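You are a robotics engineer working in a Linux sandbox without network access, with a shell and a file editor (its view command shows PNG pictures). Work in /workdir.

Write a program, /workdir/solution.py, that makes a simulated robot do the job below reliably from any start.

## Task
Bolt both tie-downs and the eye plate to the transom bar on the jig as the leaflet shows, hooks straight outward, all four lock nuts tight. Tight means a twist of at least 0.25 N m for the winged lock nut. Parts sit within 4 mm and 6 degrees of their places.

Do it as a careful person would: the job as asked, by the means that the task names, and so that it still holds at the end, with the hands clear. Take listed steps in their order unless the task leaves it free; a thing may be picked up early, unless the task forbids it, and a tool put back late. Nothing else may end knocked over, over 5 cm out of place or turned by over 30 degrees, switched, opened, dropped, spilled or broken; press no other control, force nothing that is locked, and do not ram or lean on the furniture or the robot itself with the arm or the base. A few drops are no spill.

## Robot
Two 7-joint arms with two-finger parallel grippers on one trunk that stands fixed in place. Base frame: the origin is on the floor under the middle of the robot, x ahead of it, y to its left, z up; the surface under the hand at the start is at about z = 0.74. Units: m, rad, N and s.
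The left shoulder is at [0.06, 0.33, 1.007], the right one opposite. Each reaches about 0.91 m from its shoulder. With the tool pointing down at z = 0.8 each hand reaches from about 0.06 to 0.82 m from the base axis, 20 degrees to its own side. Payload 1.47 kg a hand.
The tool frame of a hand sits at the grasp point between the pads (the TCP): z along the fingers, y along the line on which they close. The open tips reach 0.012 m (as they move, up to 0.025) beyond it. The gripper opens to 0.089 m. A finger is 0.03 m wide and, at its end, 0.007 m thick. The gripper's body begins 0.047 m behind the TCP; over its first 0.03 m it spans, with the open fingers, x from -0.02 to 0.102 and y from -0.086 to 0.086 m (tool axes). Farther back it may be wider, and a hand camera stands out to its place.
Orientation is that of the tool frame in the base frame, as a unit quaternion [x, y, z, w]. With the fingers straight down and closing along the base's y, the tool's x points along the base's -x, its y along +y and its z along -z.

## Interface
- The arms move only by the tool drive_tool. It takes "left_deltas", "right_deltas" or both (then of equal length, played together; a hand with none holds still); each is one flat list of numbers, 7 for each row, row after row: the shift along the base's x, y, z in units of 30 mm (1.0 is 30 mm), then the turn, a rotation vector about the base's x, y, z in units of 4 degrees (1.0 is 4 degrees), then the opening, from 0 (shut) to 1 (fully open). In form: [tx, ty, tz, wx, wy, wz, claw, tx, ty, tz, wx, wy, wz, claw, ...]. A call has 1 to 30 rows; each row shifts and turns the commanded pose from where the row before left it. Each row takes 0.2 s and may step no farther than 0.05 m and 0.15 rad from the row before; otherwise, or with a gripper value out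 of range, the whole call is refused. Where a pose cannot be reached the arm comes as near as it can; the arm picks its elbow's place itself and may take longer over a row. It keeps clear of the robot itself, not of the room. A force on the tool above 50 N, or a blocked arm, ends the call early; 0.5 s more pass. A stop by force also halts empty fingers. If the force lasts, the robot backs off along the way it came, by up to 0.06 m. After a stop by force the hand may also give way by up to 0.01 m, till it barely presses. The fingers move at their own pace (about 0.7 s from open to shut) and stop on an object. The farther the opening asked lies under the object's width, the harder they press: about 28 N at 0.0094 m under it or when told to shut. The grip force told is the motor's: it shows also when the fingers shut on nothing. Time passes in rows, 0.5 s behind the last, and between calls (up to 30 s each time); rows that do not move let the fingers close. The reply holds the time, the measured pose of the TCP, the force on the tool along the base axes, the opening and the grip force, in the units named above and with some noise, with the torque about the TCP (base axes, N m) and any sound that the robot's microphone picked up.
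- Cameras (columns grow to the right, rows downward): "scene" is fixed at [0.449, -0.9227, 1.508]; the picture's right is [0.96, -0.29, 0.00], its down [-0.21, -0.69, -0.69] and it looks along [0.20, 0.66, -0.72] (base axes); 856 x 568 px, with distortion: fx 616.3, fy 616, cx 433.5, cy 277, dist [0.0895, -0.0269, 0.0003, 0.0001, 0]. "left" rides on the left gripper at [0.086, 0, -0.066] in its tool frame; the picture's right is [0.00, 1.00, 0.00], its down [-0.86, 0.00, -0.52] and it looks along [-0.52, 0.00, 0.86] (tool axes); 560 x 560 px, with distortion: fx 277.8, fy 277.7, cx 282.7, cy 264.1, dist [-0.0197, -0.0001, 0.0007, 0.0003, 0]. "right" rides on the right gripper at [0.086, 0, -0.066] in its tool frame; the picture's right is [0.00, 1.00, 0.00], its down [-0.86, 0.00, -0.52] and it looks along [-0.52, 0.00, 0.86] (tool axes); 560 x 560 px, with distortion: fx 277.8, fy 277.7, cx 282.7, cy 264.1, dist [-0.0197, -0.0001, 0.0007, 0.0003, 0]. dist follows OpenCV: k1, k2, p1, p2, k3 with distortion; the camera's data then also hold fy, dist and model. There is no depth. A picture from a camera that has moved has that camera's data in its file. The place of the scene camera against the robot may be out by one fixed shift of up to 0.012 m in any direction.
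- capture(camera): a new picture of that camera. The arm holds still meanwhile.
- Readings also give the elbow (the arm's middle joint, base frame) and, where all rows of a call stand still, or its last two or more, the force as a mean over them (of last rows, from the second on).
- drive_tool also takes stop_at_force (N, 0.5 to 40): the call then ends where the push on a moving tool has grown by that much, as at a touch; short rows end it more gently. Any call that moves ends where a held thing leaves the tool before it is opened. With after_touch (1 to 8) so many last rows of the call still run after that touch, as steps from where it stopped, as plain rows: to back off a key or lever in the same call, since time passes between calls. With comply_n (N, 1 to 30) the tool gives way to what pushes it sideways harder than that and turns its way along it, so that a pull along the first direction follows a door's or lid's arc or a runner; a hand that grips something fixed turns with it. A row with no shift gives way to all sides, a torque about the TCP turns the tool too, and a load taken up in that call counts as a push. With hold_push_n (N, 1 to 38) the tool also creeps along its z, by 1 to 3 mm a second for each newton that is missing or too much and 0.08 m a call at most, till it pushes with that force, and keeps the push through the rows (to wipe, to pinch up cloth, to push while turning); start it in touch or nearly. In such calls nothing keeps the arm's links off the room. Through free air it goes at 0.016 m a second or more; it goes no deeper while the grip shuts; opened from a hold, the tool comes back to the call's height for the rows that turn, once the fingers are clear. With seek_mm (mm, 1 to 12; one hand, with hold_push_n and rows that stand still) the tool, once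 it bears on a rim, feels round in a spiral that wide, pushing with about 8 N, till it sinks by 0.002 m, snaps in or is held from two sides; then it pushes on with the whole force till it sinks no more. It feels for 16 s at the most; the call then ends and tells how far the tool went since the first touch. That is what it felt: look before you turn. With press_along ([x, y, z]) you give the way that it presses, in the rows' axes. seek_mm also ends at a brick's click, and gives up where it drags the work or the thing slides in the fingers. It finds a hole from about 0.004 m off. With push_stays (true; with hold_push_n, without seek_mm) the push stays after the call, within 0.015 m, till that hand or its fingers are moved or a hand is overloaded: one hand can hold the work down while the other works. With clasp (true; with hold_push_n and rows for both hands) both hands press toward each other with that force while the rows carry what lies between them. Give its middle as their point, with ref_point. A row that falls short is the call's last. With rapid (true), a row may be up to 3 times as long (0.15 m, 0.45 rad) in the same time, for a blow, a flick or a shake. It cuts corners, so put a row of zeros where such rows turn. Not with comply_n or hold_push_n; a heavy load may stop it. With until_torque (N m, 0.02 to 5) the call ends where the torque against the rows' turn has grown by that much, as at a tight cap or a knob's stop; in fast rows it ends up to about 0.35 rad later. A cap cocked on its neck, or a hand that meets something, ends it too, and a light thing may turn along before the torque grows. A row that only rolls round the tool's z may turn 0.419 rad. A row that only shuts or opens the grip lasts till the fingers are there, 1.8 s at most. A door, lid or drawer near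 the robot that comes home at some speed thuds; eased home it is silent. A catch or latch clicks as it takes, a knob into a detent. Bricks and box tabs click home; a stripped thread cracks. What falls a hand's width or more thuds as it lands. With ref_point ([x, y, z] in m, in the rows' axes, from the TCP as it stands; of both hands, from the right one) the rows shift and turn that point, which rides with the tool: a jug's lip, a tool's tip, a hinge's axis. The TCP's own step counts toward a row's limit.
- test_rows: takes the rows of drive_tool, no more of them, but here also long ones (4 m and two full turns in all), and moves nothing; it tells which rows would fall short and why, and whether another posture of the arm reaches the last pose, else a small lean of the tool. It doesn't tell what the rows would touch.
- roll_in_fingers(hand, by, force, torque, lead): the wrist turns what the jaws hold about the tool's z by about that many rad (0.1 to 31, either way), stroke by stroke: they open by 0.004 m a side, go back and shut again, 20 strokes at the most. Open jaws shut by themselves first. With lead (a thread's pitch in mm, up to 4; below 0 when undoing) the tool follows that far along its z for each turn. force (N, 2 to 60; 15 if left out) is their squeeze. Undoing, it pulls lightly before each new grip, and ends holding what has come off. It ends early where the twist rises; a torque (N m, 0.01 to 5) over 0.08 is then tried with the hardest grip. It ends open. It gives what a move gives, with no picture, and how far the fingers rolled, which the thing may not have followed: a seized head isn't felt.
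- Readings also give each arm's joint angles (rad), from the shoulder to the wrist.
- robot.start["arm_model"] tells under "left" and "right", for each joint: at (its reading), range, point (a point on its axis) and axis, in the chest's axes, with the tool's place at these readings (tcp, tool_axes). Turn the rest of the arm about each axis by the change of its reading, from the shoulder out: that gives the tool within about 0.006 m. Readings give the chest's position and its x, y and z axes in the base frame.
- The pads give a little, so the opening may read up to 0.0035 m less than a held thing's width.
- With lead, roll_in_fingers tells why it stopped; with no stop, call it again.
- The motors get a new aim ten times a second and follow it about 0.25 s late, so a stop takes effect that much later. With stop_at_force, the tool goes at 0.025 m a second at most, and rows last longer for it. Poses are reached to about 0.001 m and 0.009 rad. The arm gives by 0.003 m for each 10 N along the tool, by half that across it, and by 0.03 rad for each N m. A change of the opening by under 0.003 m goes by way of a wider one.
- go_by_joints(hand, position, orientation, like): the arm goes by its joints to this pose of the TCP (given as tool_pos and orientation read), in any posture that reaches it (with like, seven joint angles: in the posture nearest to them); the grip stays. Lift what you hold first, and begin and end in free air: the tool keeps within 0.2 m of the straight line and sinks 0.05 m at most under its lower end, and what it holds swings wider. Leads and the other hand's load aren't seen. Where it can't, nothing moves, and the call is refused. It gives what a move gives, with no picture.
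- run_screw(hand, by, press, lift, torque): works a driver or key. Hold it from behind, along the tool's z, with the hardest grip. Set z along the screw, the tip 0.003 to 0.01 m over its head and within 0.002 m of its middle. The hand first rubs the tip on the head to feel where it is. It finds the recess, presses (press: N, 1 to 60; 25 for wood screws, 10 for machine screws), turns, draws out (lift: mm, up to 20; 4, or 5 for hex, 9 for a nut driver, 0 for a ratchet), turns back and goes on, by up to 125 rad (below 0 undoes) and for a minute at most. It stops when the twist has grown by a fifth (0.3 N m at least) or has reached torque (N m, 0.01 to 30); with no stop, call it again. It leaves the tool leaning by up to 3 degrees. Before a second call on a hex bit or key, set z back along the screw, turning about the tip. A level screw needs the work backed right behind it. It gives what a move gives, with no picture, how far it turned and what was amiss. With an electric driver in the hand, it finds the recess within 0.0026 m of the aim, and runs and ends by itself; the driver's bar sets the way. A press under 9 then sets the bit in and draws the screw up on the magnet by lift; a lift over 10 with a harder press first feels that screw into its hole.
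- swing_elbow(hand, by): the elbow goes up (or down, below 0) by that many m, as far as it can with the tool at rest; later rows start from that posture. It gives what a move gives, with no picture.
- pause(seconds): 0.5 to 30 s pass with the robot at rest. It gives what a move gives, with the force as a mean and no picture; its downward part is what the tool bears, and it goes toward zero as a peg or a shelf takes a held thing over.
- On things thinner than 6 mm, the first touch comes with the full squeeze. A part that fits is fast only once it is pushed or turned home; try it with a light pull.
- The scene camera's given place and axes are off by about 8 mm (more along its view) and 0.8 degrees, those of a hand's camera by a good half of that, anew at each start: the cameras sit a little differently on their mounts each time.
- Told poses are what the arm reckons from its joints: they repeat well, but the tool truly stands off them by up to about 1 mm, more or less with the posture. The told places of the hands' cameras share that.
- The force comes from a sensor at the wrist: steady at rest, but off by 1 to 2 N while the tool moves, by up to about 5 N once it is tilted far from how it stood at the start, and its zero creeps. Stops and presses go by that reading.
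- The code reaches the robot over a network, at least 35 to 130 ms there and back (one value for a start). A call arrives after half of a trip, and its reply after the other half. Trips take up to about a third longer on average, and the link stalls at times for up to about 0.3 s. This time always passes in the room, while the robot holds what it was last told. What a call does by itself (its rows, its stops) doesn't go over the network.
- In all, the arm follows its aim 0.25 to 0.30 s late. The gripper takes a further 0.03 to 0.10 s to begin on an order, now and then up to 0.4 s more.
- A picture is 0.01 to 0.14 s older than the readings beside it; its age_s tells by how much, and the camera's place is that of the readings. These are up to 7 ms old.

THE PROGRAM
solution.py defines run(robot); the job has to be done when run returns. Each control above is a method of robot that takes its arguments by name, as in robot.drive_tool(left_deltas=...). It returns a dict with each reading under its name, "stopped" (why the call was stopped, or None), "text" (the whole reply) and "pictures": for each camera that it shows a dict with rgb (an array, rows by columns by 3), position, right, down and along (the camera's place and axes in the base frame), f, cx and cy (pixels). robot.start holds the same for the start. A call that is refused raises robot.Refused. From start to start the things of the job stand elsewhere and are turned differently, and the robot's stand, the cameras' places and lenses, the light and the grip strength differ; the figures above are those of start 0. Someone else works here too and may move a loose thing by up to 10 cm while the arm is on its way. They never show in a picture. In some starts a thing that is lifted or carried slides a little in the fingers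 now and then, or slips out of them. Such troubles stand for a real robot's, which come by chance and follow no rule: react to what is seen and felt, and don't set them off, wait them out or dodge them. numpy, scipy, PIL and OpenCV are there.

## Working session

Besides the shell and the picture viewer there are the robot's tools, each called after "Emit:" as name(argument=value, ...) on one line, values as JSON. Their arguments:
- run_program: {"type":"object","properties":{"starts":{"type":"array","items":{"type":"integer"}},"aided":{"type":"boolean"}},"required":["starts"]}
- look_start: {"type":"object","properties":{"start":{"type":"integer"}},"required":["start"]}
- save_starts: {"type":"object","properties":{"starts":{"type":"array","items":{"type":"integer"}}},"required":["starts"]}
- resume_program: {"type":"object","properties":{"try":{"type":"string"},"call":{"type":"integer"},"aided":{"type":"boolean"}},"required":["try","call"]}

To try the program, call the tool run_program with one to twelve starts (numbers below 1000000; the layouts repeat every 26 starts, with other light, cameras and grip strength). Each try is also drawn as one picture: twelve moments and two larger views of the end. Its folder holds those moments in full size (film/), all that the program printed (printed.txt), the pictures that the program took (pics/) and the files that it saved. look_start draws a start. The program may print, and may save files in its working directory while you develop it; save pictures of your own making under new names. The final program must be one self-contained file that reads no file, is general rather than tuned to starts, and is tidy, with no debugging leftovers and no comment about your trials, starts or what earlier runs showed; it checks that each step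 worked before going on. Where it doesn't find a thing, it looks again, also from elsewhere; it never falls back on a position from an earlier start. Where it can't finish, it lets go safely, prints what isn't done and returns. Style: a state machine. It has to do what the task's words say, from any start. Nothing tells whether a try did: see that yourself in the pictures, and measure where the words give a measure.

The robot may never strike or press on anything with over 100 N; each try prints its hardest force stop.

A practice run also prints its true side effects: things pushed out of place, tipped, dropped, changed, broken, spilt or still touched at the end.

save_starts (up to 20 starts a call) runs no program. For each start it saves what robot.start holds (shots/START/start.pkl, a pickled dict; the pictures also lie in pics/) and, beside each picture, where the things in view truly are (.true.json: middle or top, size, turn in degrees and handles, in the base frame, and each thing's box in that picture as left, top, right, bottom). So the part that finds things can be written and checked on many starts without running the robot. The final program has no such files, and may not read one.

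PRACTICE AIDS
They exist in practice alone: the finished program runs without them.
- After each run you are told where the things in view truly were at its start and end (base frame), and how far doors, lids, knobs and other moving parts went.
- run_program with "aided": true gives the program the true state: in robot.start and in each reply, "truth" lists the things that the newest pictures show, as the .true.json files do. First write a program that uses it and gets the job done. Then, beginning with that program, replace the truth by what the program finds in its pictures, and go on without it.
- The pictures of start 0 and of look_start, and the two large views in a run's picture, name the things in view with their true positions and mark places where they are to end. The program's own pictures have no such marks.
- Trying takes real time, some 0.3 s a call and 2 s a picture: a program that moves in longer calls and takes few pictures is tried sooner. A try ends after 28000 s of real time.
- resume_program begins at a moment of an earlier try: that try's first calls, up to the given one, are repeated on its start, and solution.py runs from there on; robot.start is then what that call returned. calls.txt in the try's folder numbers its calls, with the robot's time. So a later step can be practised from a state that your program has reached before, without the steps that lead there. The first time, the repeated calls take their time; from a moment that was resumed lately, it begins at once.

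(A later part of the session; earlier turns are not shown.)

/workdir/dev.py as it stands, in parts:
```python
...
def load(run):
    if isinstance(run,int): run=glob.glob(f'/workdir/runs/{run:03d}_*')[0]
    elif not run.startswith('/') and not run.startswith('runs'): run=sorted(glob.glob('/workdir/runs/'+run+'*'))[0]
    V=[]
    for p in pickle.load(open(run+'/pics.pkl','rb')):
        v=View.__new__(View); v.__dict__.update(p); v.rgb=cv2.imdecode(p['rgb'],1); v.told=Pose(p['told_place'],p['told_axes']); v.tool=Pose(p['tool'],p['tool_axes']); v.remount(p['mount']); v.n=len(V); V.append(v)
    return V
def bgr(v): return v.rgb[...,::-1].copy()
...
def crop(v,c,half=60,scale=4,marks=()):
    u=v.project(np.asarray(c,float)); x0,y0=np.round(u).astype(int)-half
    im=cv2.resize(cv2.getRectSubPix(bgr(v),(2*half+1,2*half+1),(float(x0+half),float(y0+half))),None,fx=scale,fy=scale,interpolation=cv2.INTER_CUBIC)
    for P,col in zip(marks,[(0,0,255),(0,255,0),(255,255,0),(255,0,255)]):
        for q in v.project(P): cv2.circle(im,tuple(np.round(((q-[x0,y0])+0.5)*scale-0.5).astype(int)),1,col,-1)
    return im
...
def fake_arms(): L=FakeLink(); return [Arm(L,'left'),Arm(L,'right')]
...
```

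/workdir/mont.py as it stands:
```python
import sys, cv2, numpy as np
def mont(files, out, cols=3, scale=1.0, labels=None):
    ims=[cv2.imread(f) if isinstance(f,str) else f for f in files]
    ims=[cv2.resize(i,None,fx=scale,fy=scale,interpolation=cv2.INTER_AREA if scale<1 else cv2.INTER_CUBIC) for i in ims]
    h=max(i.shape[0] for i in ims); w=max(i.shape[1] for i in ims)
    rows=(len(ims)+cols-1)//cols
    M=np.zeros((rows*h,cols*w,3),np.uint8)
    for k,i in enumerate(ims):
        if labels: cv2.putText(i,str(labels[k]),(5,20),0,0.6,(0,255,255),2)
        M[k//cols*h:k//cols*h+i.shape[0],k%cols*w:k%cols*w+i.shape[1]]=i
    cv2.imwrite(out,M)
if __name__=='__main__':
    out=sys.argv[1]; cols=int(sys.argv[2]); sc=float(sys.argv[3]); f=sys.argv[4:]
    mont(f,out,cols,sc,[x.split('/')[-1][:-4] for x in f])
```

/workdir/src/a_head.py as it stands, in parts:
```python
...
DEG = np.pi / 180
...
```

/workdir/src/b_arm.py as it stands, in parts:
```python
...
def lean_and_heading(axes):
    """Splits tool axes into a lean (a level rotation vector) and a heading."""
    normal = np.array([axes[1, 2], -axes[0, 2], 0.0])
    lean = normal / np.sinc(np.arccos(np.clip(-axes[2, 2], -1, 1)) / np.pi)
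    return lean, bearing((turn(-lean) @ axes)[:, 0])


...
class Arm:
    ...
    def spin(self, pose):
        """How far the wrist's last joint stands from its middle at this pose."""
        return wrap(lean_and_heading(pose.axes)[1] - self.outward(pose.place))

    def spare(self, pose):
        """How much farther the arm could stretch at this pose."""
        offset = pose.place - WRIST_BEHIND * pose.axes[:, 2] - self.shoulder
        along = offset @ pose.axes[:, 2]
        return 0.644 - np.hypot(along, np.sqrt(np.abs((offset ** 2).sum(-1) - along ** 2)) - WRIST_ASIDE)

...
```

```bash
cd /workdir; export OMP_NUM_THREADS=1; cat > t.py <<'E'
from dev import *
for s,y in ((117,-.185),(119,-.235),(121,-.235)):
    V=load(f'028_start{s}'); print('==',s)
    for v in V[13:72]:
        T=[t for t in (v.truth or []) if 'hex bolt' in t['name'] and abs(t['centre'][0]-.71)<.04 and abs(t['centre'][1]-y)<.02]
        if v.n>38 and v.n<69: print(v.n,v.call,v.side,v.tag,[(t['centre'],t['yaw'],t['tilt']) for t in T])
E
python3 t.py | cut -c1-120
```

```text
== 117
39 156 left wide washer approach [([0.735, -0.185, 0.785], -90.0, 0)]
40 162 left wide washer pick [([0.735, -0.185, 0.785], -90.0, 0)]
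41 164 left wide washer align [([0.735, -0.185, 0.785], -90.0, 0)]
42 169 left wide washer insert [([0.735, -0.185, 0.785], -90.0, 0)]
43 174 left wide washer check_bolt [([0.735, -0.185, 0.785], -90.0, 0)]
44 176 left wide washer check [([0.735, -0.185, 0.785], -90.0, 0)]
45 181 right wide washer approach [([0.735, -0.185, 0.785], -90.0, 0)]
46 187 right wide washer pick [([0.735, -0.185, 0.785], -90.0, 0)]
47 189 right wide washer align [([0.735, -0.185, 0.785], -90.0, 0)]
48 194 right wide washer insert [([0.735, -0.185, 0.785], -90.0, 0)]
49 199 right wide washer check_bolt [([0.735, -0.185, 0.785], -90.0, 0)]
50 201 right wide washer check [([0.735, -0.185, 0.785], -90.0, 0)]
51 206 left wide washer approach [([0.735, -0.185, 0.785], -90.0, 0)]
52 212 left wide washer pick [([0.735, -0.185, 0.785], -90.0, 0)]
53 214 left wide washer align [([0.735, -0.185, 0.785], -90.0, 0)]
54 220 left wide washer insert [([0.735, -0.185, 0.785], -90.0, 0)]
55 225 left wide washer check_bolt [([0.735, -0.185, 0.785], -90.0, 0)]
56 227 left wide washer check [([0.735, -0.185, 0.785], -90.0, 0)]
57 230 left bar review [([0.735, -0.185, 0.785], -90.0, 0)]
58 232 left bar review [([0.735, -0.185, 0.785], -90.0, 0)]
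59 236 right bar review [([0.735, -0.185, 0.785], -90.0, 0)]
60 238 right bar review [([0.735, -0.185, 0.785], -90.0, 0)]
61 240 right bar review [([0.735, -0.185, 0.785], -90.0, 0)]
62 245 right bar approach [([0.735, -0.185, 0.785], -90.0, 0)]
63 254 right bar approach [([0.725, -0.191, 0.785], -88.0, 24)]
64 261 right bar pick [([0.725, -0.191, 0.785], -88.0, 24)]
65 269 right bar approach [([0.725, -0.191, 0.785], -88.0, 24)]
66 275 right bar pick [([0.725, -0.191, 0.785], -88.0, 24)]
67 277 right bar align [([0.725, -0.191, 0.786], -88.0, 23)]
68 284 right bar insert [([0.725, -0.191, 0.786], -88.0, 23)]
== 119
39 155 right wide washer approach [([0.735, -0.235, 0.785], -90.0, 0)]
40 161 right wide washer pick [([0.735, -0.235, 0.785], -90.0, 0)]
41 163 right wide washer align [([0.735, -0.235, 0.785], -90.0, 0)]
42 168 right wide washer insert [([0.735, -0.235, 0.785], -90.0, 0)]
43 173 right wide washer check_bolt [([0.735, -0.235, 0.785], -90.0, 0)]
44 175 right wide washer check [([0.735, -0.235, 0.785], -90.0, 0)]
45 180 left wide washer approach [([0.735, -0.235, 0.785], -90.0, 0)]
46 186 left wide washer pick [([0.735, -0.235, 0.785], -90.0, 0)]
47 188 left wide washer align [([0.735, -0.235, 0.785], -90.0, 0)]
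48 194 left wide washer insert [([0.735, -0.235, 0.785], -90.0, 0)]
49 199 left wide washer check_bolt [([0.735, -0.235, 0.785], -90.0, 0)]
50 201 left wide washer check [([0.735, -0.235, 0.785], -90.0, 0)]
51 206 right wide washer approach [([0.735, -0.235, 0.785], -90.0, 0)]
52 212 right wide washer pick [([0.735, -0.235, 0.785], -90.0, 0)]
53 214 right wide washer align [([0.735, -0.235, 0.785], -90.0, 0)]
54 219 right wide washer insert [([0.735, -0.235, 0.785], -90.0, 0)]
55 224 right wide washer check_bolt [([0.735, -0.235, 0.785], -90.0, 0)]
56 226 right wide washer check [([0.735, -0.235, 0.785], -90.0, 0)]
57 230 left eye plate review [([0.735, -0.235, 0.785], -90.0, 0)]
58 232 left eye plate review [([0.735, -0.235, 0.785], -90.0, 0)]
59 236 right eye plate review [([0.735, -0.235, 0.785], -90.0, 0)]
60 238 right eye plate review [([0.735, -0.235, 0.785], -90.0, 0)]
61 240 right eye plate review [([0.735, -0.235, 0.785], -90.0, 0)]
62 245 right eye plate approach [([0.735, -0.235, 0.785], -90.0, 0)]
63 251 right eye plate pick [([0.735, -0.235, 0.785], -90.0, 0)]
64 258 right bar approach [([0.735, -0.235, 0.785], -90.0, 0)]
65 267 right bar approach [([0.725, -0.241, 0.785], -88.0, 24)]
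66 273 right bar pick [([0.725, -0.241, 0.785], -88.0, 24)]
67 280 right bar approach [([0.725, -0.241, 0.786], -88.0, 23)]
68 286 right bar pick [([0.725, -0.241, 0.786], -88.0, 23)]
== 121
39 145 right wide washer check_bolt [([0.685, -0.235, 0.785], -89.0, 0)]
40 147 right wide washer check [([0.685, -0.235, 0.785], -89.0, 0)]
41 150 right wide washer approach [([0.685, -0.235, 0.785], -89.0, 0)]
42 156 right wide washer pick [([0.685, -0.235, 0.785], -89.0, 0)]
43 158 right wide washer align [([0.685, -0.235, 0.785], -89.0, 0)]
44 164 right wide washer insert [([0.685, -0.235, 0.785], -89.0, 0)]
45 169 right wide washer check_bolt [([0.685, -0.235, 0.785], -89.0, 0)]
46 171 right wide washer check [([0.685, -0.235, 0.785], -89.0, 0)]
47 177 left wide washer approach [([0.685, -0.235, 0.785], -89.0, 0)]
48 183 left wide washer pick [([0.685, -0.235, 0.785], -89.0, 0)]
49 185 left wide washer align [([0.685, -0.235, 0.785], -89.0, 0)]
50 191 left wide washer insert [([0.685, -0.235, 0.785], -89.0, 0)]
51 196 left wide washer check_bolt [([0.685, -0.235, 0.785], -89.0, 0)]
52 198 left wide washer check_bolt [([0.685, -0.235, 0.785], -89.0, 0)]
53 200 left wide washer check [([0.685, -0.235, 0.785], -89.0, 0)]
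54 203 left wide washer approach [([0.685, -0.235, 0.785], -89.0, 0)]
55 209 left wide washer pick [([0.685, -0.235, 0.785], -89.0, 0)]
56 211 left wide washer align [([0.685, -0.235, 0.785], -89.0, 0)]
57 216 left wide washer insert [([0.685, -0.235, 0.785], -89.0, 0)]
58 221 left wide washer check_bolt [([0.685, -0.235, 0.785], -89.0, 0)]
59 223 left wide washer check [([0.685, -0.235, 0.785], -89.0, 0)]
60 225 left eye plate review [([0.685, -0.235, 0.785], -89.0, 0)]
61 227 left eye plate review [([0.685, -0.235, 0.785], -89.0, 0)]
62 231 right eye plate review [([0.685, -0.235, 0.785], -89.0, 0)]
63 233 right eye plate review [([0.685, -0.235, 0.785], -89.0, 0)]
64 235 right eye plate review [([0.685, -0.235, 0.785], -89.0, 0)]
65 240 right eye plate approach [([0.685, -0.235, 0.785], -89.0, 0)]
66 246 right eye plate pick [([0.685, -0.235, 0.785], -89.0, 0)]
67 253 right bar approach [([0.685, -0.235, 0.785], -89.0, 0)]
68 264 right bar approach [([0.676, -0.241, 0.786], -88.0, 22)]
```

```bash
cd /workdir; for s in 117 119 121; do grep -A9 -- "----- bar None" runs/028_start$s/log.txt | grep -v "stage\|candidate" | head -10 | cut -c1-170; echo; done; sed -n 240,256p runs/028_start117/calls.txt | cut -c1-220
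```

```text
[242 407s] ----- bar None right (-84.0 3.3 62.6 y-90.0 t45.0) 38.07 (811.2 -129.7 740.0 y89.9 t0.0)
[245 420s] hover (839.4 -36.3 740.0 y102.8 t0.0) (839.9 -36.4 740.0 y102.8 t0.0) 0.82 TRUE[-0.9  0.4  0. ] y0.2 t0
[249 427s] hooked [-0.17 -0.38 -6.26] [-0.6 -0.4  2.8]
[250 434s] dragged (812.7 -125.5 740.0 y90.4 t0.0) (811.2 -129.7 740.0 y89.9 t0.0) [0.8 3.8 6. ]
[251 435s] ----- bar None right (-2.8 3.7 41.6 y10.3 t37.7) 15.45 (835.2 -229.7 740.0 y44.9 t0.0)
[254 448s] hover (812.7 -125.5 740.0 y90.4 t0.0) (808.6 -127.1 740.0 y91.4 t0.0) 0.80 TRUE[0.4 0.1 0. ] y-0.4 t0
[257 453s] down [ 0.09 -0.17  0.63]
[258 454s] grip 55.30 53.68 [0.7 0.8 0.7] 28.2
[258 454s] way out [8.66 5.   0.  ]
[261 457s] lifted 51.50 TRUE[-0.3  0.2  0.3] y0.8 t9

[255 427s] ----- bar None right (-84.0 3.3 62.6 y-90.0 t45.0) 26.12 (809.5 -176.3 740.0 y85.0 t0.0)
[258 438s] hover (849.9 -135.3 740.0 y91.4 t0.0) (850.2 -135.8 740.0 y91.3 t0.0) 0.73 TRUE[-0.2 -0.2  0. ] y-0.3 t0
[262 446s] hooked [ 0.18  0.35 -5.96] [-2.3 -0.6  2. ]
[263 450s] dragged (812.4 -172.7 740.0 y85.2 t0.0) (809.5 -176.3 740.0 y85.0 t0.0) [1.8 2.3 3.8]
[264 451s] ----- bar None right (-2.9 2.5 39.2 y5.8 t29.9) 12.17 (577.5 63.7 740.0 y30.0 t0.0)
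[267 468s] hover (812.4 -172.7 740.0 y85.2 t0.0) (811.0 -173.6 740.0 y83.9 t0.0) 0.90 TRUE[-0.  -0.4  0. ] y0.1 t0
[270 472s] down [ 0.12  0.51 -0.17]
[271 474s] grip 54.10 53.48 [-0.6  0.8  1.3] 27.6
[271 474s] way out [0. 0. 0.]
[273 476s] lifted 50.50 TRUE[-0.1 -0.5  0.3] y0.9 t9

[250 423s] ----- bar None right (-84.0 3.3 62.6 y-90.0 t45.0) 13.86 (762.6 -176.7 740.0 y90.0 t0.0)
[253 435s] hover (841.9 -58.2 740.0 y92.3 t0.0) (843.0 -57.8 740.0 y92.2 t0.0) 0.79 TRUE[-1.  -0.2  0. ] y-0.2 t0
[257 443s] hooked [ 0.4   0.93 -4.26] [-1.3 -0.1  1.8]
[259 452s] dragged (764.6 -173.8 740.0 y90.2 t0.0) (762.6 -176.7 740.0 y90.0 t0.0) [1.5 3.4 5.8]
[260 453s] ----- bar 0 right (-3.2 0.0 33.0 y0.0 t28.0) 5.28 (685.1 -114.9 761.8 y90.0 t0.0)
[262 464s] resync [-2.12 -2.17 -1.26] [ 0.12 -0.01  0.02]
[264 466s] hover (764.6 -173.8 740.0 y90.2 t0.0) (765.3 -175.3 740.0 y88.2 t0.0) 0.95 TRUE[-0.3 -0.7  0. ] y-0.2 t0
[267 470s] down [-0.2   0.6  -0.42]
[268 472s] grip 50.00 50.00 [-2.9 -0.7  2.9] 22.7
[268 472s] way out [0. 0. 0.]

240 402.5 s capture
241 406.0 s drive_tool
242 406.9 s go_by_joints
243 415.2 s drive_tool
244 419.9 s drive_tool
245 420.0 s capture
246 422.3 s drive_tool
247 423.3 s drive_tool
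248 424.4 s drive_tool
249 427.4 s drive_tool
250 433.7 s drive_tool
251 435.1 s drive_tool
252 441.1 s drive_tool
253 447.6 s drive_tool
254 447.6 s capture
255 450.6 s drive_tool
256 451.6 s drive_tool
```

```bash
cd /workdir; export OMP_NUM_THREADS=1; cat > t.py <<'E'
from dev import *
import re
st=pickle.load(open('shots/0/start.pkl','rb'))
for s in('left','right'): print(s,np.round(st['arm_model'][s]['range'],2).tolist())
A={a.side:a for a in fake_arms()}
for s in (115,117,118,119,121,124):
    V=load(f'028_start{s}'); print('==',s)
    c=[int(l[1:].split()[0]) for l in open(f'runs/028_start{s}/log.txt') if 'did not get' in l][0]
    k=[v.n for v in V if v.call<=c][-1]
    for v in V[k-5:k+3]:
        a=A[v.side]; l,h=lean_and_heading(v.tool.axes)
        print(v.n,v.call,'*' if v.call>c else ' ',v.side[0],v.tag,np.round(v.tool.place,3),f'h{h/DEG:.0f} t{np.linalg.norm(l)/DEG:.0f} spin{a.spin(v.tool)/DEG:.0f} spare{a.spare(v.tool)*1e3:.0f}',np.round(v.q,2))
E
python3 t.py; cat kin0.py | head -60
```

```text
left [[-3.05, 3.05], [-2.02, 2.06], [-3.05, 3.05], [-0.05, 3.16], [-3.05, 3.05], [-1.66, 3.11], [-3.05, 3.05]]
right [[-3.05, 3.05], [-2.02, 2.06], [-3.05, 3.05], [-0.05, 3.16], [-3.05, 3.05], [-1.66, 3.11], [-3.05, 3.05]]
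== 115
114 478   r gold washer locate [ 0.649 -0.441  0.893] h-69 t10 spin-59 spare127 [-0.55  0.49  0.49  1.68 -0.46  0.99  1.35]
115 480   r gold washer locate [ 0.559 -0.41   0.868] h-9 t50 spin-0 spare374 [-1.09  0.16  0.88  2.34 -2.87  0.18  2.75]
116 483   r gold washer approach [ 0.644 -0.419  0.804] h8 t20 spin17 spare206 [ 0.09  0.87 -0.58  1.36 -2.32 -0.81  2.24]
117 491   r gold washer recover [ 0.646 -0.42   0.811] h8 t20 spin17 spare204 [ 0.1   0.88 -0.61  1.34 -2.31 -0.84  2.24]
118 493   r gold washer locate [ 0.603 -0.415  0.888] h-9 t31 spin-0 spare284 [ 0.39  0.46 -0.79  1.84 -2.34 -0.53  2.42]
119 496   r gold washer locate [ 0.646 -0.408  0.892] h47 t11 spin54 spare147 [-0.1   1.19 -0.56  0.44 -2.47 -1.46  1.99]
120 501 * r gold washer recover [ 0.64  -0.42   0.902] h-10 t7 spin-1 spare146 [ 0.09  1.32 -1.54  0.57 -1.72 -1.64  2.83]
121 504 * r gold washer locate [ 0.604 -0.415  0.889] h-9 t31 spin-0 spare283 [ 0.74  0.89 -1.43  1.92 -1.68 -0.94  2.03]
== 117
73 300   r bar check [ 0.699 -0.079  0.889] h21 t31 spin-0 spare146 [ 0.04  0.55  0.35  1.78 -0.47  0.34  0.33]
74 302   r bar check [ 0.733 -0.049  0.892] h81 t10 spin59 spare0 [ 0.15  1.12  0.62  0.65 -0.42  1.37 -0.93]
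75 304   r bar check [ 0.744 -0.076  0.893] h-38 t10 spin-59 spare-2 [ 0.35  1.1   0.17  0.59 -0.31  1.39  1.14]
76 306   r bar check [ 0.656 -0.094  0.867] h22 t50 spin-0 spare239 [ 0.93  0.64 -0.79  2.1  -0.8  -0.53  0.99]
77 310   r eye plate approach [ 0.585 -0.463  0.824] h-26 t20 spin-12 spare257 [ 0.44  0.83 -1.05  1.71 -2.14 -0.78  2.6 ]
78 316   r eye plate pick [ 0.584 -0.463  0.803] h-26 t20 spin-12 spare256 [ 0.43  0.86 -1.03  1.72 -2.1  -0.76  2.58]
79 320 * r eye plate recover [ 0.667 -0.159  0.882] h-6 t19 spin-22 spare155 [ 0.7   1.42 -1.76  0.87 -1.53 -1.47  3.07]
80 324 * r eye plate recover [ 0.672 -0.164  0.886] h-5 t20 spin-20 spare153 [ 0.68  1.38 -1.68  0.83 -1.61 -1.43  3.06]
== 118
115 463   r tie-down locate [ 0.604 -0.164  0.869] h17 t49 spin-0 spare310 [ 0.7   0.36 -0.49  2.46 -0.32 -0.55  0.36]
116 465   r tie-down locate [ 0.664 -0.1    0.887] h117 t0 spin96 spare61 [-0.09  0.79  0.7   1.3  -0.52  1.23 -1.41]
117 467   r tie-down locate [ 0.689 -0.182  0.887] h-83 t0 spin-96 spare60 [ 0.18  0.68  0.07  1.31 -0.04  1.15  1.7 ]
118 469   r tie-down locate [ 0.586 -0.097  0.852] h-23 t60 spin-47 spare256 [ 0.89  0.4  -0.25  2.13 -1.59  0.77  2.41]
119 473   r tie-down locate [ 0.628 -0.227  0.888] h57 t60 spin47 spare256 [-0.96  1.07  1.08  1.64 -2.86 -0.5   1.55]
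120 475   r tie-down locate [0.653 0.033 0.89 ] h32 t31 spin0 spare139 [ 0.71  1.08 -0.61  0.69 -2.48 -0.94  2.88]
121 480 * r tie-down recover [0.644 0.029 0.929] h35 t30 spin3 spare139 [ 0.68  1.11 -0.68  0.51 -2.44 -1.1   2.88]
122 485 * r tie-down recover [0.634 0.022 0.969] h35 t30 spin3 spare141 [ 0.67  1.08 -0.74  0.45 -2.4  -1.19  2.89]
== 119
77 314   r bar locate [ 0.748 -0.126  0.893] h-42 t10 spin-59 spare11 [ 0.25  0.96  0.18  0.85 -0.32  1.28  1.17]
78 316   r bar locate [ 0.653 -0.141  0.867] h18 t50 spin0 spare257 [ 0.87  0.59 -0.78  2.2  -0.7  -0.55  0.86]
79 318   r bar locate [ 0.714 -0.076  0.886] h118 t0 spin97 spare7 [ 0.08  1.1   0.78  0.75 -0.69  1.47 -1.47]
80 320   r bar locate [ 0.741 -0.157  0.886] h-82 t0 spin-96 spare4 [ 0.13  1.03  0.31  0.74 -0.26  1.4   1.77]
81 322   r bar locate [ 0.637 -0.074  0.85 ] h-22 t60 spin-46 spare203 [ 0.57  0.53  0.06  1.92 -1.64  0.85  2.31]
82 324   r bar locate [ 0.679 -0.203  0.85 ] h58 t60 spin46 spare204 [-0.72  1.19  0.95  1.36 -2.82 -0.55  1.51]
83 329 * r bar recover [0.695 0.003 0.903] h36 t37 spin9 spare131 [ 0.48  1.17 -0.39  0.46 -2.53 -0.96  2.74]
84 334 * r bar recover [0.691 0.004 0.918] h36 t37 spin8 spare132 [ 0.51  1.15 -0.48  0.46 -2.46 -0.98  2.75]
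== 121
78 295   r bar locate [ 0.698 -0.127  0.893] h-41 t9 spin-59 spare58 [ 0.24  0.7   0.17  1.29 -0.29  1.09  1.2 ]
79 297   r bar locate [ 0.605 -0.142  0.868] h19 t49 spin0 spare303 [ 1.02  0.5  -0.88  2.39 -0.62 -0.61  0.76]
80 300   r bar locate [ 0.665 -0.076  0.888] h119 t0 spin96 spare50 [-0.09  0.89  0.82  1.2  -0.63  1.3  -1.37]
81 302   r bar locate [ 0.693 -0.158  0.889] h-81 t0 spin-96 spare49 [ 0.13  0.73  0.22  1.23 -0.16  1.2   1.76]
82 304   r bar locate [ 0.588 -0.075  0.853] h-21 t60 spin-47 spare245 [ 0.75  0.42 -0.07  2.09 -1.62  0.83  2.39]
83 306   r bar locate [ 0.631 -0.205  0.853] h59 t60 spin47 spare247 [-0.91  1.19  1.13  1.6  -3.08 -0.47  1.67]
84 311 * r bar recover [0.65  0.048 0.904] h33 t32 spin1 spare134 [ 0.66  1.18 -0.61  0.44 -2.48 -1.04  2.95]
85 316 * r bar recover [0.647 0.048 0.931] h33 t33 spin1 spare135 [ 0.78  1.24 -1.34  0.52 -1.75 -1.2   2.8 ]
== 124
104 391   l gold washer locate [0.653 0.017 0.863] h-74 t60 spin-46 spare167 [-0.04  0.65  0.42  1.78  1.38  0.63 -2.19]
105 393   l gold washer locate [ 0.578 -0.099  0.853] h6 t60 spin46 spare164 [ 1.27  1.13 -0.41  1.13  2.19 -0.78 -1.23]
106 396   l gold washer approach [ 0.586 -0.002  0.82 ] h-21 t20 spin11 spare176 [ 0.41  0.95  0.44  1.09  2.55 -0.87 -2.57]
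107 402   l gold washer pick [ 0.585 -0.001  0.808] h-21 t20 spin11 spare178 [ 0.4   0.95  0.45  1.13  2.52 -0.84 -2.54]
108 404   l gold washer align [0.654 0.164 0.862] h-20 t20 spin-4 spare179 [-0.06  0.93  0.72  1.11  2.46 -0.95 -2.84]
109 409   l gold washer insert [0.687 0.153 0.843] h-20 t20 spin-4 spare147 [ 0.06  1.17  0.75  0.7   2.4  -1.09 -2.95]
110 417 * l gold washer recover [0.682 0.154 0.886] h-20 t19 spin-4 spare144 [ 0.13  1.24  0.94  0.43  2.22 -1.3  -3.  ]
111 422 * l gold washer recover [0.676 0.156 0.88 ] h-19 t18 spin-3 spare143 [ 0.08  1.36  1.54  0.48  1.62 -1.45 -2.91]
class Kin:
    def __init__(s,start,h):
        m=start['arm_model'][h]; s.h=h
        s.at=np.array(m['at']); s.lim=np.array(m['range']); s.pt=np.array(m['point'])+start['chest position']
        s.ax=np.array(m['axis']); s.ax/=np.linalg.norm(s.ax,axis=1)[:,None]
        s.tcp=np.array(m['tcp'])+start['chest position']; s.R0=Rot.from_matrix(np.array(m['tool_axes']).T).as_matrix()
        s.sh=s.pt[0]
    def fk(s,q,jac=False):
        R=np.eye(3); t=np.zeros(3); P=[];A=[]
        for i in range(7):
            P.append(R@s.pt[i]+t); A.append(R@s.ax[i])
            Ri=cv2.Rodrigues(s.ax[i]*(q[i]-s.at[i]))[0]
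            t=t+R@(s.pt[i]-Ri@s.pt[i]); R=R@Ri
        p=R@s.tcp+t
        if not jac: return p,R@s.R0
        P=np.array(P);A=np.array(A)
        return p,R@s.R0,np.vstack([np.cross(A,p-P).T,A.T]),P
    def ik(s,p,R,q0=None):
        if q0 is None:
            sg=1 if s.h=='right' else -1
            az=np.arctan2(*(np.array(p)-s.sh)[[1,0]])
            q0=np.array([sg*az,-0.6,0,1.4,0,1.2,0])
            _,R1=s.fk(q0); x=R1.T@R[:,0]; q0[6]=sg*np.arctan2(x[1],x[0])
        q=np.array(q0,float)
        for it in range(100):
            pp,RR,J,_=s.fk(q,True)
            e=np.r_[p-pp,0.3*cv2.Rodrigues(R@RR.T)[0].ravel()]; J=J*np.array([1,1,1,.3,.3,.3])[:,None]
            if np.linalg.norm(e)<1e-5: break
            W=np.array([1,1,.1,1,1,1,1])
            dq=W*(J.T@np.linalg.solve((J*W)@J.T+1e-4*np.eye(6),e))
            q=np.clip(q+dq*min(1,0.3/np.abs(dq).max()),s.lim[:,0]+.02,s.lim[:,1]-.02)
        return q,np.linalg.norm(e)
```

```bash
cd /workdir; f(){ grep -v "stage\|  found\|  nook\|pinpoint" runs/028_start$1/log.txt | sed -E 's/ +/ /g' | awk -v a=$2 -v b=$3 '{n=substr($1,2)+0} n>=a&&n<=b' | cut -c1-170; }; echo == 113; f 113 352 377 | tail -32; echo == 115; f 115 345 372; f 115 455 496 | grep -v candidate; echo == 116; f 116 170 260
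```

```text
== 113
[354 654s] hover (561.6 -338.9 740.0 y114.3 t0.0) (561.7 -339.0 740.0 y114.3 t0.0) 0.93 TRUE[-1.7 0. 0.5] y-0.3 t0
[357 660s] down [0.08 0.05 0.12]
[358 661s] grip 8.10 7.00 [-0.5 -0.1 0.3] 28.1
[358 661s] way out [0. 0. 0.]
[360 663s] lifted 8.10 TRUE[-1.4 -0.9 -0. ] y0.1 t0
[362 666s] seat [-0.06 -0.42 0. ] 0.97
[367 674s] above False [-0.21 -0.05 19. ] TRUE[-1.3 0.1 -0.3] y-0.1 t0
[368 678s] touch [-0.01 0.5 0.3 ] 0.00 [-0.6 -0.6 0.6]
[372 682s] check eye plate [-0. 0.57 0. ] -0.07 0.81 TRUE[-1.5 0.2 0.7] y0.0 t0
[372 682s] ----- tie-down 1 left (93.0 0.0 31.6 y180.0 t0.0) 0.55 (686.6 55.2 799.8 y90.0 t0.0)
== 115
[347 650s] above False [-0.2 0.21 18.7 ] TRUE[-0.4 -0.7 -0. ] y-0.1 t0
[348 654s] touch [0.57 0.71 0.01] 0.00 [-0.4 0.2 0.2]
[352 658s] check eye plate [-0.19 0.99 0. ] 0.03 1.00 TRUE[0.4 0.5 0.7] y0.0 t0
[352 658s] ----- tie-down 1 left (93.0 0.0 31.6 y180.0 t0.0) 1.04 (684.8 55.2 799.8 y90.0 t0.0)
[357 673s] hover (690.6 479.4 740.0 y-104.1 t0.0) (691.5 479.1 740.0 y-104.2 t0.0) 1.00 TRUE[0.5 1.1 0. ] y0.2 t0
[360 679s] down [ 0.38 0.14 -0.01]
[361 680s] grip 56.10 56.00 [-1.1 -0.1 0.6] 27.7
[361 680s] way out [0. 0. 0.]
[363 682s] lifted 56.10 TRUE[ 0.1 1.2 -0.3] y0.2 t0
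[366 690s] seat [-0.69 -1.06 0. ] 1.00
[461 884s] found gold washer (642.9 -426.6 740.0 y114.7 t0.0) (644.0 -426.3 740.0 y120.3 t0.0) 0.97
[461 884s] located gold washer (642.9 -426.6 740.0 y114.7 t0.0) (644.0 -426.3 740.0 y120.3 t0.0) 0 TRUE[-0. -0.7 0. ] y-3.3 t0
[461 884s] ----- gold washer 0 right (-0.8 -4.7 29.7 y-100.0 t20.0) 2.78 (684.8 -184.8 802.8 y110.0 t0.0)
[464 893s] hover (644.0 -426.3 740.0 y120.3 t0.0) (644.3 -426.3 740.0 y120.3 t0.0) 0.85 TRUE[-0.3 -0.7 0. ] y-3.3 t0
[468 899s] down [-0.19 -0.17 -0.95]
[469 900s] grip 20.40 24.00 [-0.8 -0.8 3.7] 3.5
[469 900s] SETBACK PICK the fingers did not close on the gold washer
[472 903s] recover False (644.3 -426.3 740.0 y120.3 t0.0) TRUE[-2.3 4.3 0. ] y-5.3 t0
[480 919s] found gold washer (644.3 -426.3 740.0 y120.3 t0.0) (641.5 -421.9 740.0 y127.9 t0.0) 0.88
[480 919s] located gold washer (644.3 -426.3 740.0 y120.3 t0.0) (641.5 -421.9 740.0 y127.9 t0.0) 0 TRUE[ 0.5 -0.1 0. ] y-12.9 t0
[480 919s] ----- gold washer 0 right (-2.4 -4.1 29.7 y-120.0 t20.0) 2.73 (684.8 -184.8 802.8 y130.0 t0.0)
[483 928s] hover (641.5 -421.9 740.0 y127.9 t0.0) (642.3 -421.5 740.0 y127.9 t0.0) 0.98 TRUE[-0.3 -0.5 0. ] y-12.9 t0
[487 935s] down [-0. 0.63 -1.05]
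[488 936s] stopped: stopped in row 1 (right hand): the held thing left the tool; the commanded pose is now the measured one
[488 936s] SETBACK PICK the part has slipped out of the fingers
[491 939s] recover False (642.3 -421.5 740.0 y127.9 t0.0) TRUE[-0.3 2.5 0. ] y-12.9 t0
[494 944s] resync [-4.83 -3.65 0.22] [-2.68 1.04 5.3 ]
== 116
[173 293s] check wide washer [1.32 0.6 0. ] 0.00 0.88 TRUE[1.7 0.4 0.2] y7.0 t0
[175 295s] check wide washer [1.45 0.25 0. ] 0.00 0.93 TRUE[1.7 0.4 0.2] y7.0 t0
[175 295s] ----- wide washer 2 left (0.9 -1.0 23.9 y-50.0 t20.0) 0.22 (684.3 81.9 759.8 y50.0 t0.0)
[178 301s] hover (667.6 379.7 759.0 y71.7 t0.0) (667.7 382.4 759.0 y71.7 t0.0) 0.72 TRUE[0.3 0.6 0. ] y-0.7 t0
[181 306s] down [-0.92 -0.14 -0.59]
[182 307s] grip 30.70 32.00 [ 1.3 -1.4 -0.8] 9.6
[184 309s] lifted 30.70 TRUE[ 0.7 -0.3 -0. ] y0.4 t1
[186 313s] seat [-1.29 -2.2 0. ] 0.25
[194 322s] above False [ 0.61 0.22 58.2 ] TRUE[ 1.3 0. -0. ] y0.7 t1
[195 324s] touch [ 1.05 -0.08 55.5 ] 25.00 [ 1. -1.2 -0.8]
[195 324s] MISS wide washer 55.50
[201 330s] above False [ 1.86 0.28 58.8 ] TRUE[ 0.1 -1. 1.4] y3.3 t3
[202 332s] touch [ 2.76 -0.37 55.8 ] 25.00 [ 1.2 -1.2 -0.4]
[202 332s] MISS wide washer 55.80
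[208 338s] above False [-1.89 -0.32 58.9 ] TRUE[-0.2 -0.4 1.3] y3.3 t3
[209 340s] touch [-1.49 -0.32 56.1 ] 25.00 [ 0.4 -1.3 -0.1]
[209 340s] MISS wide washer 56.10
[215 345s] above False [ 1.41 2.18 58.5 ] TRUE[-0.5 0.1 0.7] y3.3 t3
[216 351s] touch [ 1.21 1.98 24.2 ] 25.00 [ 1.2 -1.2 -0.6]
[220 356s] check wide washer [1.2 2.92 0. ] 0.00 0.81 TRUE[0.9 3.3 0.2] y6.0 t0
[222 359s] check wide washer [2.15 2.71 0. ] 0.00 0.69 TRUE[0.9 3.3 0.2] y6.0 t0
[224 364s] check wide washer [2.26 2.47 0. ] 0.00 0.50 TRUE[0.9 3.3 0.2] y6.0 t0
[224 364s] SETBACK CHECK_BOLT the bolt does not stand upright
[248 402s] check wide washer [1.34 2.81 0. ] 0.00 1.00 TRUE[0.9 3.3 0.2] y6.0 t0
[250 405s] check wide washer [2.36 2.97 0. ] 0.00 0.62 TRUE[0.9 3.3 0.2] y6.0 t0
[252 410s] check wide washer [2.31 2.59 0. ] 0.00 0.44 TRUE[0.9 3.3 0.2] y6.0 t0
[252 410s] SETBACK CHECK_BOLT the bolt does not stand upright
[254 416s] resync [-0.87 -2.35 -0.7 ] [ 0.08 -0.24 -0.06]
```

```bash
cd /workdir; f(){ grep -v "stage\|  found\| found \|  nook\|pinpoint\|way out\|candidate" runs/028_start$1/log.txt | sed -E 's/ +/ /g' | awk -v a=$2 -v b=$3 '{n=substr($1,2)+0} n>=a&&n<=b' | cut -c1-170; }; echo == 115; f 115 373 456 | grep -i "gold\|grip\|down\|setback" ; echo == 118; f 118 415 458; echo == 124; f 124 345 412; grep -- "-----" runs/028_start124/log.txt | tail -9 | cut -c1-150
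```

```text
== 115
[379 709s] check tie-down [ 0.07 -1.78 0. ] -0.00 0.95 TRUE[ 0.9 -1.1 0.2] y0.0 t0
[393 738s] ----- gold washer None right (0.0 0.0 22.4 y-110.0 t0.0) 3.69 (642.9 -427.0 740.0 y114.8 t0.0)
[399 756s] down [-0.34 0.48 -0.62]
[400 757s] grip 24.30 24.00 [-0.4 0. -0.8] 16.2
[404 766s] set down (642.6 -427.3 743.5 y114.7 t0.0) [-0.5 0.1 -0.5]
[406 768s] ----- tie-down None right (89.2 0.0 35.4 y0.0 t20.0) 3.93 (629.7 -576.1 740.0 y30.0 t0.0)
[413 788s] down [ 0.15 -0.41 -0.14]
[414 790s] grip 56.10 56.00 [-0.6 0.4 -0.7] 27.7
[418 799s] set down (630.0 -576.4 740.0 y30.0 t0.1) [ 0. 0.2 -2.5]
[420 802s] ----- tie-down 0 right (93.0 0.0 31.6 y180.0 t0.0) 2.49 (684.8 -184.8 799.8 y-90.0 t0.0)
[426 822s] down [0.19 0.1 0.09]
[427 823s] grip 56.10 56.00 [-0.6 0. -0.2] 28.5
[442 850s] check tie-down [0.03 0.53 0. ] -0.76 0.98 TRUE[-0.3 -0.3 0.2] y-1.0 t0
[442 850s] ----- gold washer 0 right (-1.6 -4.5 29.7 y-110.0 t20.0) 2.72 (684.8 -184.8 802.8 y120.0 t0.0)
[449 864s] down [-0.42 -0.06 -0.95]
[450 866s] grip 20.10 24.00 [0.2 0. 1.7] 1.1
[450 866s] SETBACK PICK the fingers did not close on the gold washer
== 118
[416 771s] set down (662.7 -426.8 740.0 y59.7 t0.1) [-0.3 0.6 -2.3]
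[418 774s] ----- tie-down 0 right (93.0 0.0 31.6 y180.0 t0.0) 2.06 (685.2 -134.6 799.8 y-90.0 t0.0)
[421 785s] hover (662.7 -426.8 740.0 y59.7 t0.0) (663.4 -427.0 740.0 y59.9 t0.0) 1.00 TRUE[-0.4 0.2 0. ] y0.1 t0
[424 791s] down [ 0.65 -0.15 -0.31]
[425 792s] grip 55.90 56.00 [ 0. 0.7 -0.2] 21.7
[427 794s] lifted 55.90 TRUE[-1.2 -0.6 0.3] y-0.0 t0
[429 803s] resync [-0.69 -2.68 0.7 ] [ 0.08 -0.19 0.04]
[431 805s] seat [-0.01 -0.85 0. ] 1.00
[436 811s] above False [ 0.08 0.25 19.16] TRUE[0.3 2.1 0.6] y0.3 t0
[437 813s] touch [ 0.19 0.32 13.55] 0.00 [-0.5 -0.1 -3.3]
[437 813s] MISS tie-down 13.20
[443 818s] above False [-0.11 2.5 18.73] TRUE[-0.6 1.8 -0.1] y-0.3 t1
[444 821s] touch [-0. 2.47 5.82] 0.00 [-0.1 -0.1 -0.2]
[445 823s] touch [0.2 2.47 5.82] 0.00 [-0.4 -0.1 0.2]
[449 827s] check tie-down [-1.62 -3.33 0. ] 1.11 0.34 TRUE[0.8 1.5 6.2] y0.0 t7
[451 831s] check tie-down [-4.13 4.21 0. ] 2.98 0.41 TRUE[0.8 1.5 6.2] y0.0 t7
[453 834s] check tie-down [-3.16 3.2 0. ] 1.69 0.60 TRUE[0.8 1.5 6.2] y0.0 t7
[455 839s] check tie-down [-6.29 0.5 0. ] 3.71 0.36 TRUE[0.8 1.5 6.2] y0.0 t7
[455 839s] UNCONFIRMED tie-down 0.00
[455 839s] SETBACK CHECK the tie-down is not on its seat
== 124
[345 584s] hover (559.7 -126.1 759.0 y79.3 t0.0) (559.7 -125.9 759.0 y79.3 t0.0) 0.95 TRUE[-0.7 -0.1 0. ] y-0.3 t0
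[348 588s] down [-0.18 0.28 0.46]
[349 590s] grip 23.50 24.00 [-0.2 0.5 0.2] 16.0
[351 591s] lifted 23.50 TRUE[-0.7 0.3 0.4] y-0.1 t1
[353 594s] seat [0.06 0.14 0. ] 1.00
[358 600s] above False [-0.21 -0.36 15.8 ] TRUE[-0.9 -0.2 0.4] y-0.0 t1
[359 603s] touch [-0.46 -0.14 4. ] 5.41 [0.1 0.7 0.3]
[363 606s] check gold washer [-0.1 -1.16 0. ] 0.00 0.53 TRUE[-1.2 -0.5 0.2] y-4.0 t0
[365 610s] check gold washer [-0.24 -0.13 0. ] 0.00 0.53 TRUE[-1.2 -0.5 0.2] y-4.0 t0
[367 615s] check gold washer [ 0.05 -0.46 0. ] 0.00 0.48 TRUE[-1.2 -0.5 0.2] y-4.0 t0
[367 615s] UNCONFIRMED gold washer 0.53
[375 633s] SETBACK CHECK the gold washer is not on its seat
[384 666s] resync [0.51 0.91 2.65] [ 0. 0. -0.1]
[393 687s] located gold washer (683.5 -85.4 802.8 y100.0 t0.0) (684.2 -86.3 802.8 y100.6 t0.0) 0 TRUE[-0.2 0.3 0.2] y-4.6 t0
[393 687s] ----- gold washer 3 left (-0.2 -1.2 24.2 y-100.0 t20.0) 2.92 (685.0 154.4 802.8 y80.0 t0.0)
[396 698s] hover (583.7 0.7 759.0 y79.3 t0.0) (583.9 0.8 759.0 y79.3 t0.0) 1.00 TRUE[0.1 0.2 0. ] y-0.3 t0
[399 702s] down [-0.34 0.04 -0.64]
[400 704s] grip 24.00 24.00 [0.3 0.2 0.1] 16.5
[402 706s] lifted 24.00 TRUE[-0.9 -0.6 0.6] y-0.2 t1
[404 709s] seat [ 0.48 -0.08 0. ] 1.00
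[409 714s] above False [-0.02 0.01 16.5 ] TRUE[-0.5 -0.3 0.7] y-0.1 t2
[410 718s] touch [-0.42 -0.18 5.2 ] 5.41 [0.1 0.7 1.1]
[173 269s] ----- wide washer 1 left (0.9 -1.0 23.9 y-50.0 t20.0) 0.45 (685.1 -13.6 759.8 y40.0 t0.0)
[196 304s] ----- wide washer 0 left (0.5 -1.3 23.9 y-70.0 t20.0) 0.43 (685.1 -85.6 759.8 y60.0 t0.0)
[233 364s] ----- bar 0 left (3.0 1.0 36.5 y175.8 t35.4) 6.49 (685.1 34.4 761.8 y90.0 t0.0)
[254 410s] ----- eye plate 0 right (0.0 3.7 38.1 y-90.0 t20.0) 0.21 (685.1 34.4 799.8 y90.0 t0.0)
[277 445s] ----- tie-down 1 left (98.0 -0.0 36.2 y180.0 t30.0) 1.85 (685.0 154.4 799.8 y90.0 t0.0)
[303 490s] ----- tie-down 0 right (98.5 -0.0 36.2 y180.0 t40.0) 2.70 (685.1 -85.6 799.8 y-90.0 t0.0)
[316 523s] ----- tie-down 0 right (98.0 -0.0 36.2 y180.0 t30.0) 1.95 (685.1 -85.6 799.8 y-90.0 t0.0)
[340 567s] ----- gold washer 0 left (-0.8 -0.9 24.2 y-130.0 t20.0) 2.81 (685.1 -85.6 802.8 y100.0 t0.0)
[393 687s] ----- gold washer 3 left (-0.2 -1.2 24.2 y-100.0 t20.0) 2.92 (685.0 154.4 802.8 y80.0 t0.0)
```

```bash
cd /workdir; export OMP_NUM_THREADS=1
grep -- "-----\|found\|hover" runs/028_start113/log.txt | tail -22 | cut -c1-170; awk '{n=substr($1,2)+0} n>=368&&n<=393' runs/028_start124/log.txt | cut -c1-150; cat src/c_view.py | sed -n 1,110p; cat > t.py <<'E'
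from dev import *
V=load('028_start113'); W=load('028_start116'); X=load('028_start124')
a=[v for v in W if v.call==186][0]; b=[v for v in X if v.call in(363,365,367)]
cv2.imwrite('view/a.png',np.vstack([np.hstack([bgr(V[-1]),bgr(a),bgr(W[0])]),np.hstack([crop(v,(.6835,-.0854,.804),56,5)[:560,:560] for v in b])]))
E
python3 t.py
```

```text
[245 413s] found tie-down (833.3 424.7 740.0 y-112.6 t0.0) (833.3 424.8 740.0 y-112.5 t0.0) 0.94
[245 413s] found wing nut (719.5 -549.5 740.0 y44.8 t0.0) (719.3 -549.5 740.0 y44.9 t0.0) 0.83
[245 413s] found wing nut (601.5 14.2 740.0 y51.8 t0.0) (601.5 14.1 740.0 y51.5 t0.0) 0.73
[245 413s] found wing nut (741.5 -115.5 740.0 y83.5 t0.0) (741.5 -115.8 740.0 y83.7 t0.0) 0.76
[245 413s] found wing nut (662.2 -524.8 740.0 y73.2 t0.0) (662.1 -524.8 740.0 y73.3 t0.0) 0.73
[245 413s] ----- tie-down None right (89.2 0.0 35.4 y0.0 t20.0) 4.30 (570.6 -516.8 740.0 y45.0 t0.0)
[248 427s] hover (704.7 -373.5 740.0 y-7.6 t0.0) (704.1 -373.7 740.0 y-7.6 t0.0) 1.00 TRUE[-1.3  0.7  0. ] y-0.4 t0
[259 450s] ----- tie-down None left (98.5 -0.0 36.2 y180.0 t40.0) 5.67 (695.1 147.3 740.0 y165.0 t0.0)
[264 464s] hover (833.3 424.8 740.0 y-112.5 t0.0) (833.5 425.5 740.0 y-112.6 t0.0) 1.00 TRUE[-0.9 -2.5  0. ] y-0.4 t0
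[275 487s] ----- tie-down None left (93.0 0.0 31.6 y180.0 t0.0) 1.79 (695.2 147.7 740.0 y165.2 t0.0)
[278 495s] hover (695.9 148.3 740.0 y165.2 t0.0) (694.2 150.7 740.0 y165.8 t0.0) 1.00 TRUE[-0.9 -1.8  0. ] y0.2 t0
[288 512s] ----- tie-down None left (93.0 0.0 31.6 y180.0 t0.0) 1.78 (695.2 147.8 740.0 y165.3 t0.0)
[291 518s] hover (695.2 147.7 740.0 y165.3 t0.0) (695.8 148.8 740.0 y165.4 t0.0) 0.98 TRUE[-0.7 -1.4  0. ] y-0.4 t0
[301 535s] ----- wing nut None right (0.0 3.9 32.7 y-90.0 t15.0) 5.71 (616.1 -47.3 740.0 y150.0 t0.0)
[306 550s] hover (741.5 -115.8 740.0 y83.7 t0.0) (740.9 -116.5 740.0 y83.7 t0.0) 0.71 TRUE?
[316 569s] ----- bar None right (-84.0 3.3 62.6 y-90.0 t45.0) 11.47 (760.1 132.7 740.0 y94.4 t0.0)
[319 578s] hover (827.0 -60.3 740.0 y94.4 t0.0) (827.2 -60.0 740.0 y94.4 t0.0) 0.52 TRUE[-2.2 -1.   0. ] y-0.4 t0
[326 598s] ----- bar 0 left (3.2 -0.0 33.0 y180.0 t28.0) 3.39 (686.6 -64.8 761.8 y90.0 t0.0)
[331 613s] hover (762.3 131.7 740.0 y94.0 t0.0) (763.9 131.2 740.0 y92.4 t0.0) 0.98 TRUE[-0.9 -1.2  0. ] y-0.4 t0
[349 643s] ----- eye plate 0 right (0.0 3.7 38.1 y-90.0 t20.0) 0.12 (686.6 -64.8 799.8 y90.0 t0.0)
[354 654s] hover (561.6 -338.9 740.0 y114.3 t0.0) (561.7 -339.0 740.0 y114.3 t0.0) 0.93 TRUE[-1.7  0.   0.5] y-0.3 t0
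[372 682s] ----- tie-down 1 left (93.0 0.0 31.6 y180.0 t0.0) 0.55 (686.6 55.2 799.8 y90.0 t0.0)
[375 633s]   candidate (685.2 -85.5 802.8 y0.0 t0.0) 0.72
[375 633s]   candidate (570.1 -85.7 767.8 y-37.9 t56.0) 0.70
[375 633s] found gold washer (685.2 -85.5 802.8 y100.0 t0.0) (683.5 -85.4 802.8 y100.0 t0.0) 0.72
[375 633s] SETBACK CHECK the gold washer is not on its seat
[384 666s] resync [0.51 0.91 2.65] [ 0.   0.  -0.1]
[393 687s]   candidate (684.7 -85.4 802.8 y0.0 t0.0) 0.78
[393 687s] found gold washer (683.5 -85.4 802.8 y100.0 t0.0) (684.2 -86.3 802.8 y100.6 t0.0) 0.78
[393 687s] located gold washer (683.5 -85.4 802.8 y100.0 t0.0) (684.2 -86.3 802.8 y100.6 t0.0) 0 TRUE[-0.2  0.3  0.2] y-4.6 t0
[393 687s] ----- gold washer 3 left (-0.2 -1.2 24.2 y-100.0 t20.0) 2.92 (685.0 154.4 802.8 y80.0 t0.0)
# ---------------------------------------------------------------- pictures


def told_pose(picture):
    axes = np.array([picture["right"], picture["down"], picture["along"]]).T
    return Pose(picture["position"], Rotation.from_matrix(axes).as_matrix())


def edge_field(tones, faint=0.035):
    """Edges as complex numbers: the strength up to 1, at twice the edge's angle from the first axis."""
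    slope = (cv2.Sobel(tones, cv2.CV_32F, 1, 0) - 1j * cv2.Sobel(tones, cv2.CV_32F, 0, 1)) / 8
    return (slope ** 2).sum(2) / ((np.abs(slope) ** 2).sum(2) + faint ** 2)


class View:
    """A picture of a hand's camera with its geometry."""

    def __init__(self, picture, mount, camera, width):
        self.rgb = picture["rgb"]
        self.lens = np.array([[picture["f"], 0, picture["cx"]],
                              [0, picture.get("fy", picture["f"]), picture["cy"]], [0, 0, 1.0]])
        self.dist = np.array(picture.get("dist", np.zeros(5)), float)
        self.told = told_pose(picture)
        self.tool, self.width = self.told @ camera.inverse, width
        self.remount(mount)

    def remount(self, mount):
        """Corrects the told pose by the camera's shift and turn on its mount."""
        self.place = self.told.carry(mount[:3])
        self.axes = self.told.axes @ turn(mount[3:])

    def project(self, points):
        local = (np.asarray(points) - self.place) @ self.axes
        depth = np.maximum(local[..., 2], 1e-3)
        x, y = local[..., 0] / depth, local[..., 1] / depth
        r2 = np.minimum(x * x + y * y, 4.0)
        k1, k2, p1, p2, k3 = self.dist
        gain = 1 + r2 * (k1 + r2 * (k2 + r2 * k3))
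        u = x * gain + 2 * p1 * x * y + p2 * (r2 + 2 * x * x)
        v = y * gain + p1 * (r2 + 2 * y * y) + 2 * p2 * x * y
        return np.stack([u * self.lens[0, 0] + self.lens[0, 2], v * self.lens[1, 1] + self.lens[1, 2]], -1)

    def on_level(self, pixels, z):
        """Where the rays of these pixels meet the level z."""
        flat = cv2.undistortPoints(np.asarray(pixels, float).reshape(-1, 1, 2), self.lens, self.dist)[:, 0]
        rays = np.c_[flat, np.ones(len(flat))] @ self.axes.T
        return self.place + rays * ((z - self.place[2]) / rays[:, 2])[:, None]

    @cached_property
    def colours(self):
        return cv2.GaussianBlur(self.rgb.astype(np.float32) / 255, None, 0.6)

    @cached_property
    def tones(self):
        return np.log(self.colours + 0.12)

    @cached_property
    def edges(self):
        field = edge_field(cv2.GaussianBlur(self.tones, None, 0.6), 0.025)
        return field.real.copy(), field.imag.copy()

    @staticmethod
    def sample(image, pixels):
        return cv2.remap(image, np.asarray(pixels, np.float32), None, cv2.INTER_LINEAR)

    def sees(self, points):
        """Which points the gripper does not hide: those clear of it, and those between its pads."""
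        x, y, z = self.tool.inverse.carry(points).T
        held = (np.abs(y) < self.width / 2 - 0.5 * MM) & (np.abs(x) < 0.025) & (np.abs(z) < 0.03)
        return held | (self.sample(self.clear, self.project(points)[:, None])[:, 0] > 0)

    def tone(self, points):
        """How light these points are in blue, which tells steel from wood; not a number where most are hidden."""
        seen = self.sees(points)
        if seen.mean() < 0.6:
            return np.nan
        return np.median(self.sample(self.tones, self.project(points[seen])[:, None])[..., 2])

    @cached_property
    def clear(self):
        """1 where the picture shows the room, 0 where it shows the gripper."""
        mask = np.zeros(self.rgb.shape[:2], np.uint8)
        mask[3:-3, 3:-3] = 1
        gap, tip = self.width / 2, tip_reach(self.width)
        pieces = [[(gap - 0.001, tip + 0.001), (gap + 0.008, tip + 0.001), (gap - 0.001, tip - 0.06),
                   (gap + 0.008, tip - 0.06)],
                  [(gap, tip - 0.016), (gap + 0.014, tip - 0.016), (gap, tip - 0.06), (gap + 0.03, tip - 0.045)],
                  [(gap, tip - 0.05), (gap + 0.032, tip - 0.043), (0.0, -0.09), (0.07, -0.08)]]
        solids = [[(x, side * y, z) for x in (-0.018, 0.018) for y, z in piece]
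                  for piece in pieces for side in (-1, 1)]
        solids.append([(x, y, z) for x in (-0.03, 0.037) for y in (-0.05, 0.05) for z in (-0.085, -0.045)])
        for solid in solids:
            corners = self.project(self.tool.carry(solid))
            cv2.fillConvexPoly(mask, cv2.convexHull(np.clip(corners, -5000, 5000).astype(np.int32)), 0)
        return cv2.erode(mask, np.ones((5, 5), np.uint8))

    def from_above(self, image, corner, shape, pitch, z):
        """The image laid on the level z (rows along x, columns along y), and where it is valid."""
        x, y = np.meshgrid(np.arange(shape[0]) * pitch, np.arange(shape[1]) * pitch, indexing="ij")
        pixels = self.project(np.stack([x + corner[0], y + corner[1], np.full(shape, z)], -1)).astype(np.float32)
        return (cv2.remap(image, pixels, None, cv2.INTER_LINEAR),
                cv2.remap(self.clear, pixels, None, cv2.INTER_NEAREST))


def bench_matches(views, middle, search):
    """Pairs of pixels that show the same spot of the bench's grain, for each pair of views."""
    pitch, half, size = MM, 18, 500
    corner = np.asarray(middle[:2]) - size * pitch / 2
    grains, valids = [], []
    for view in views:
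```

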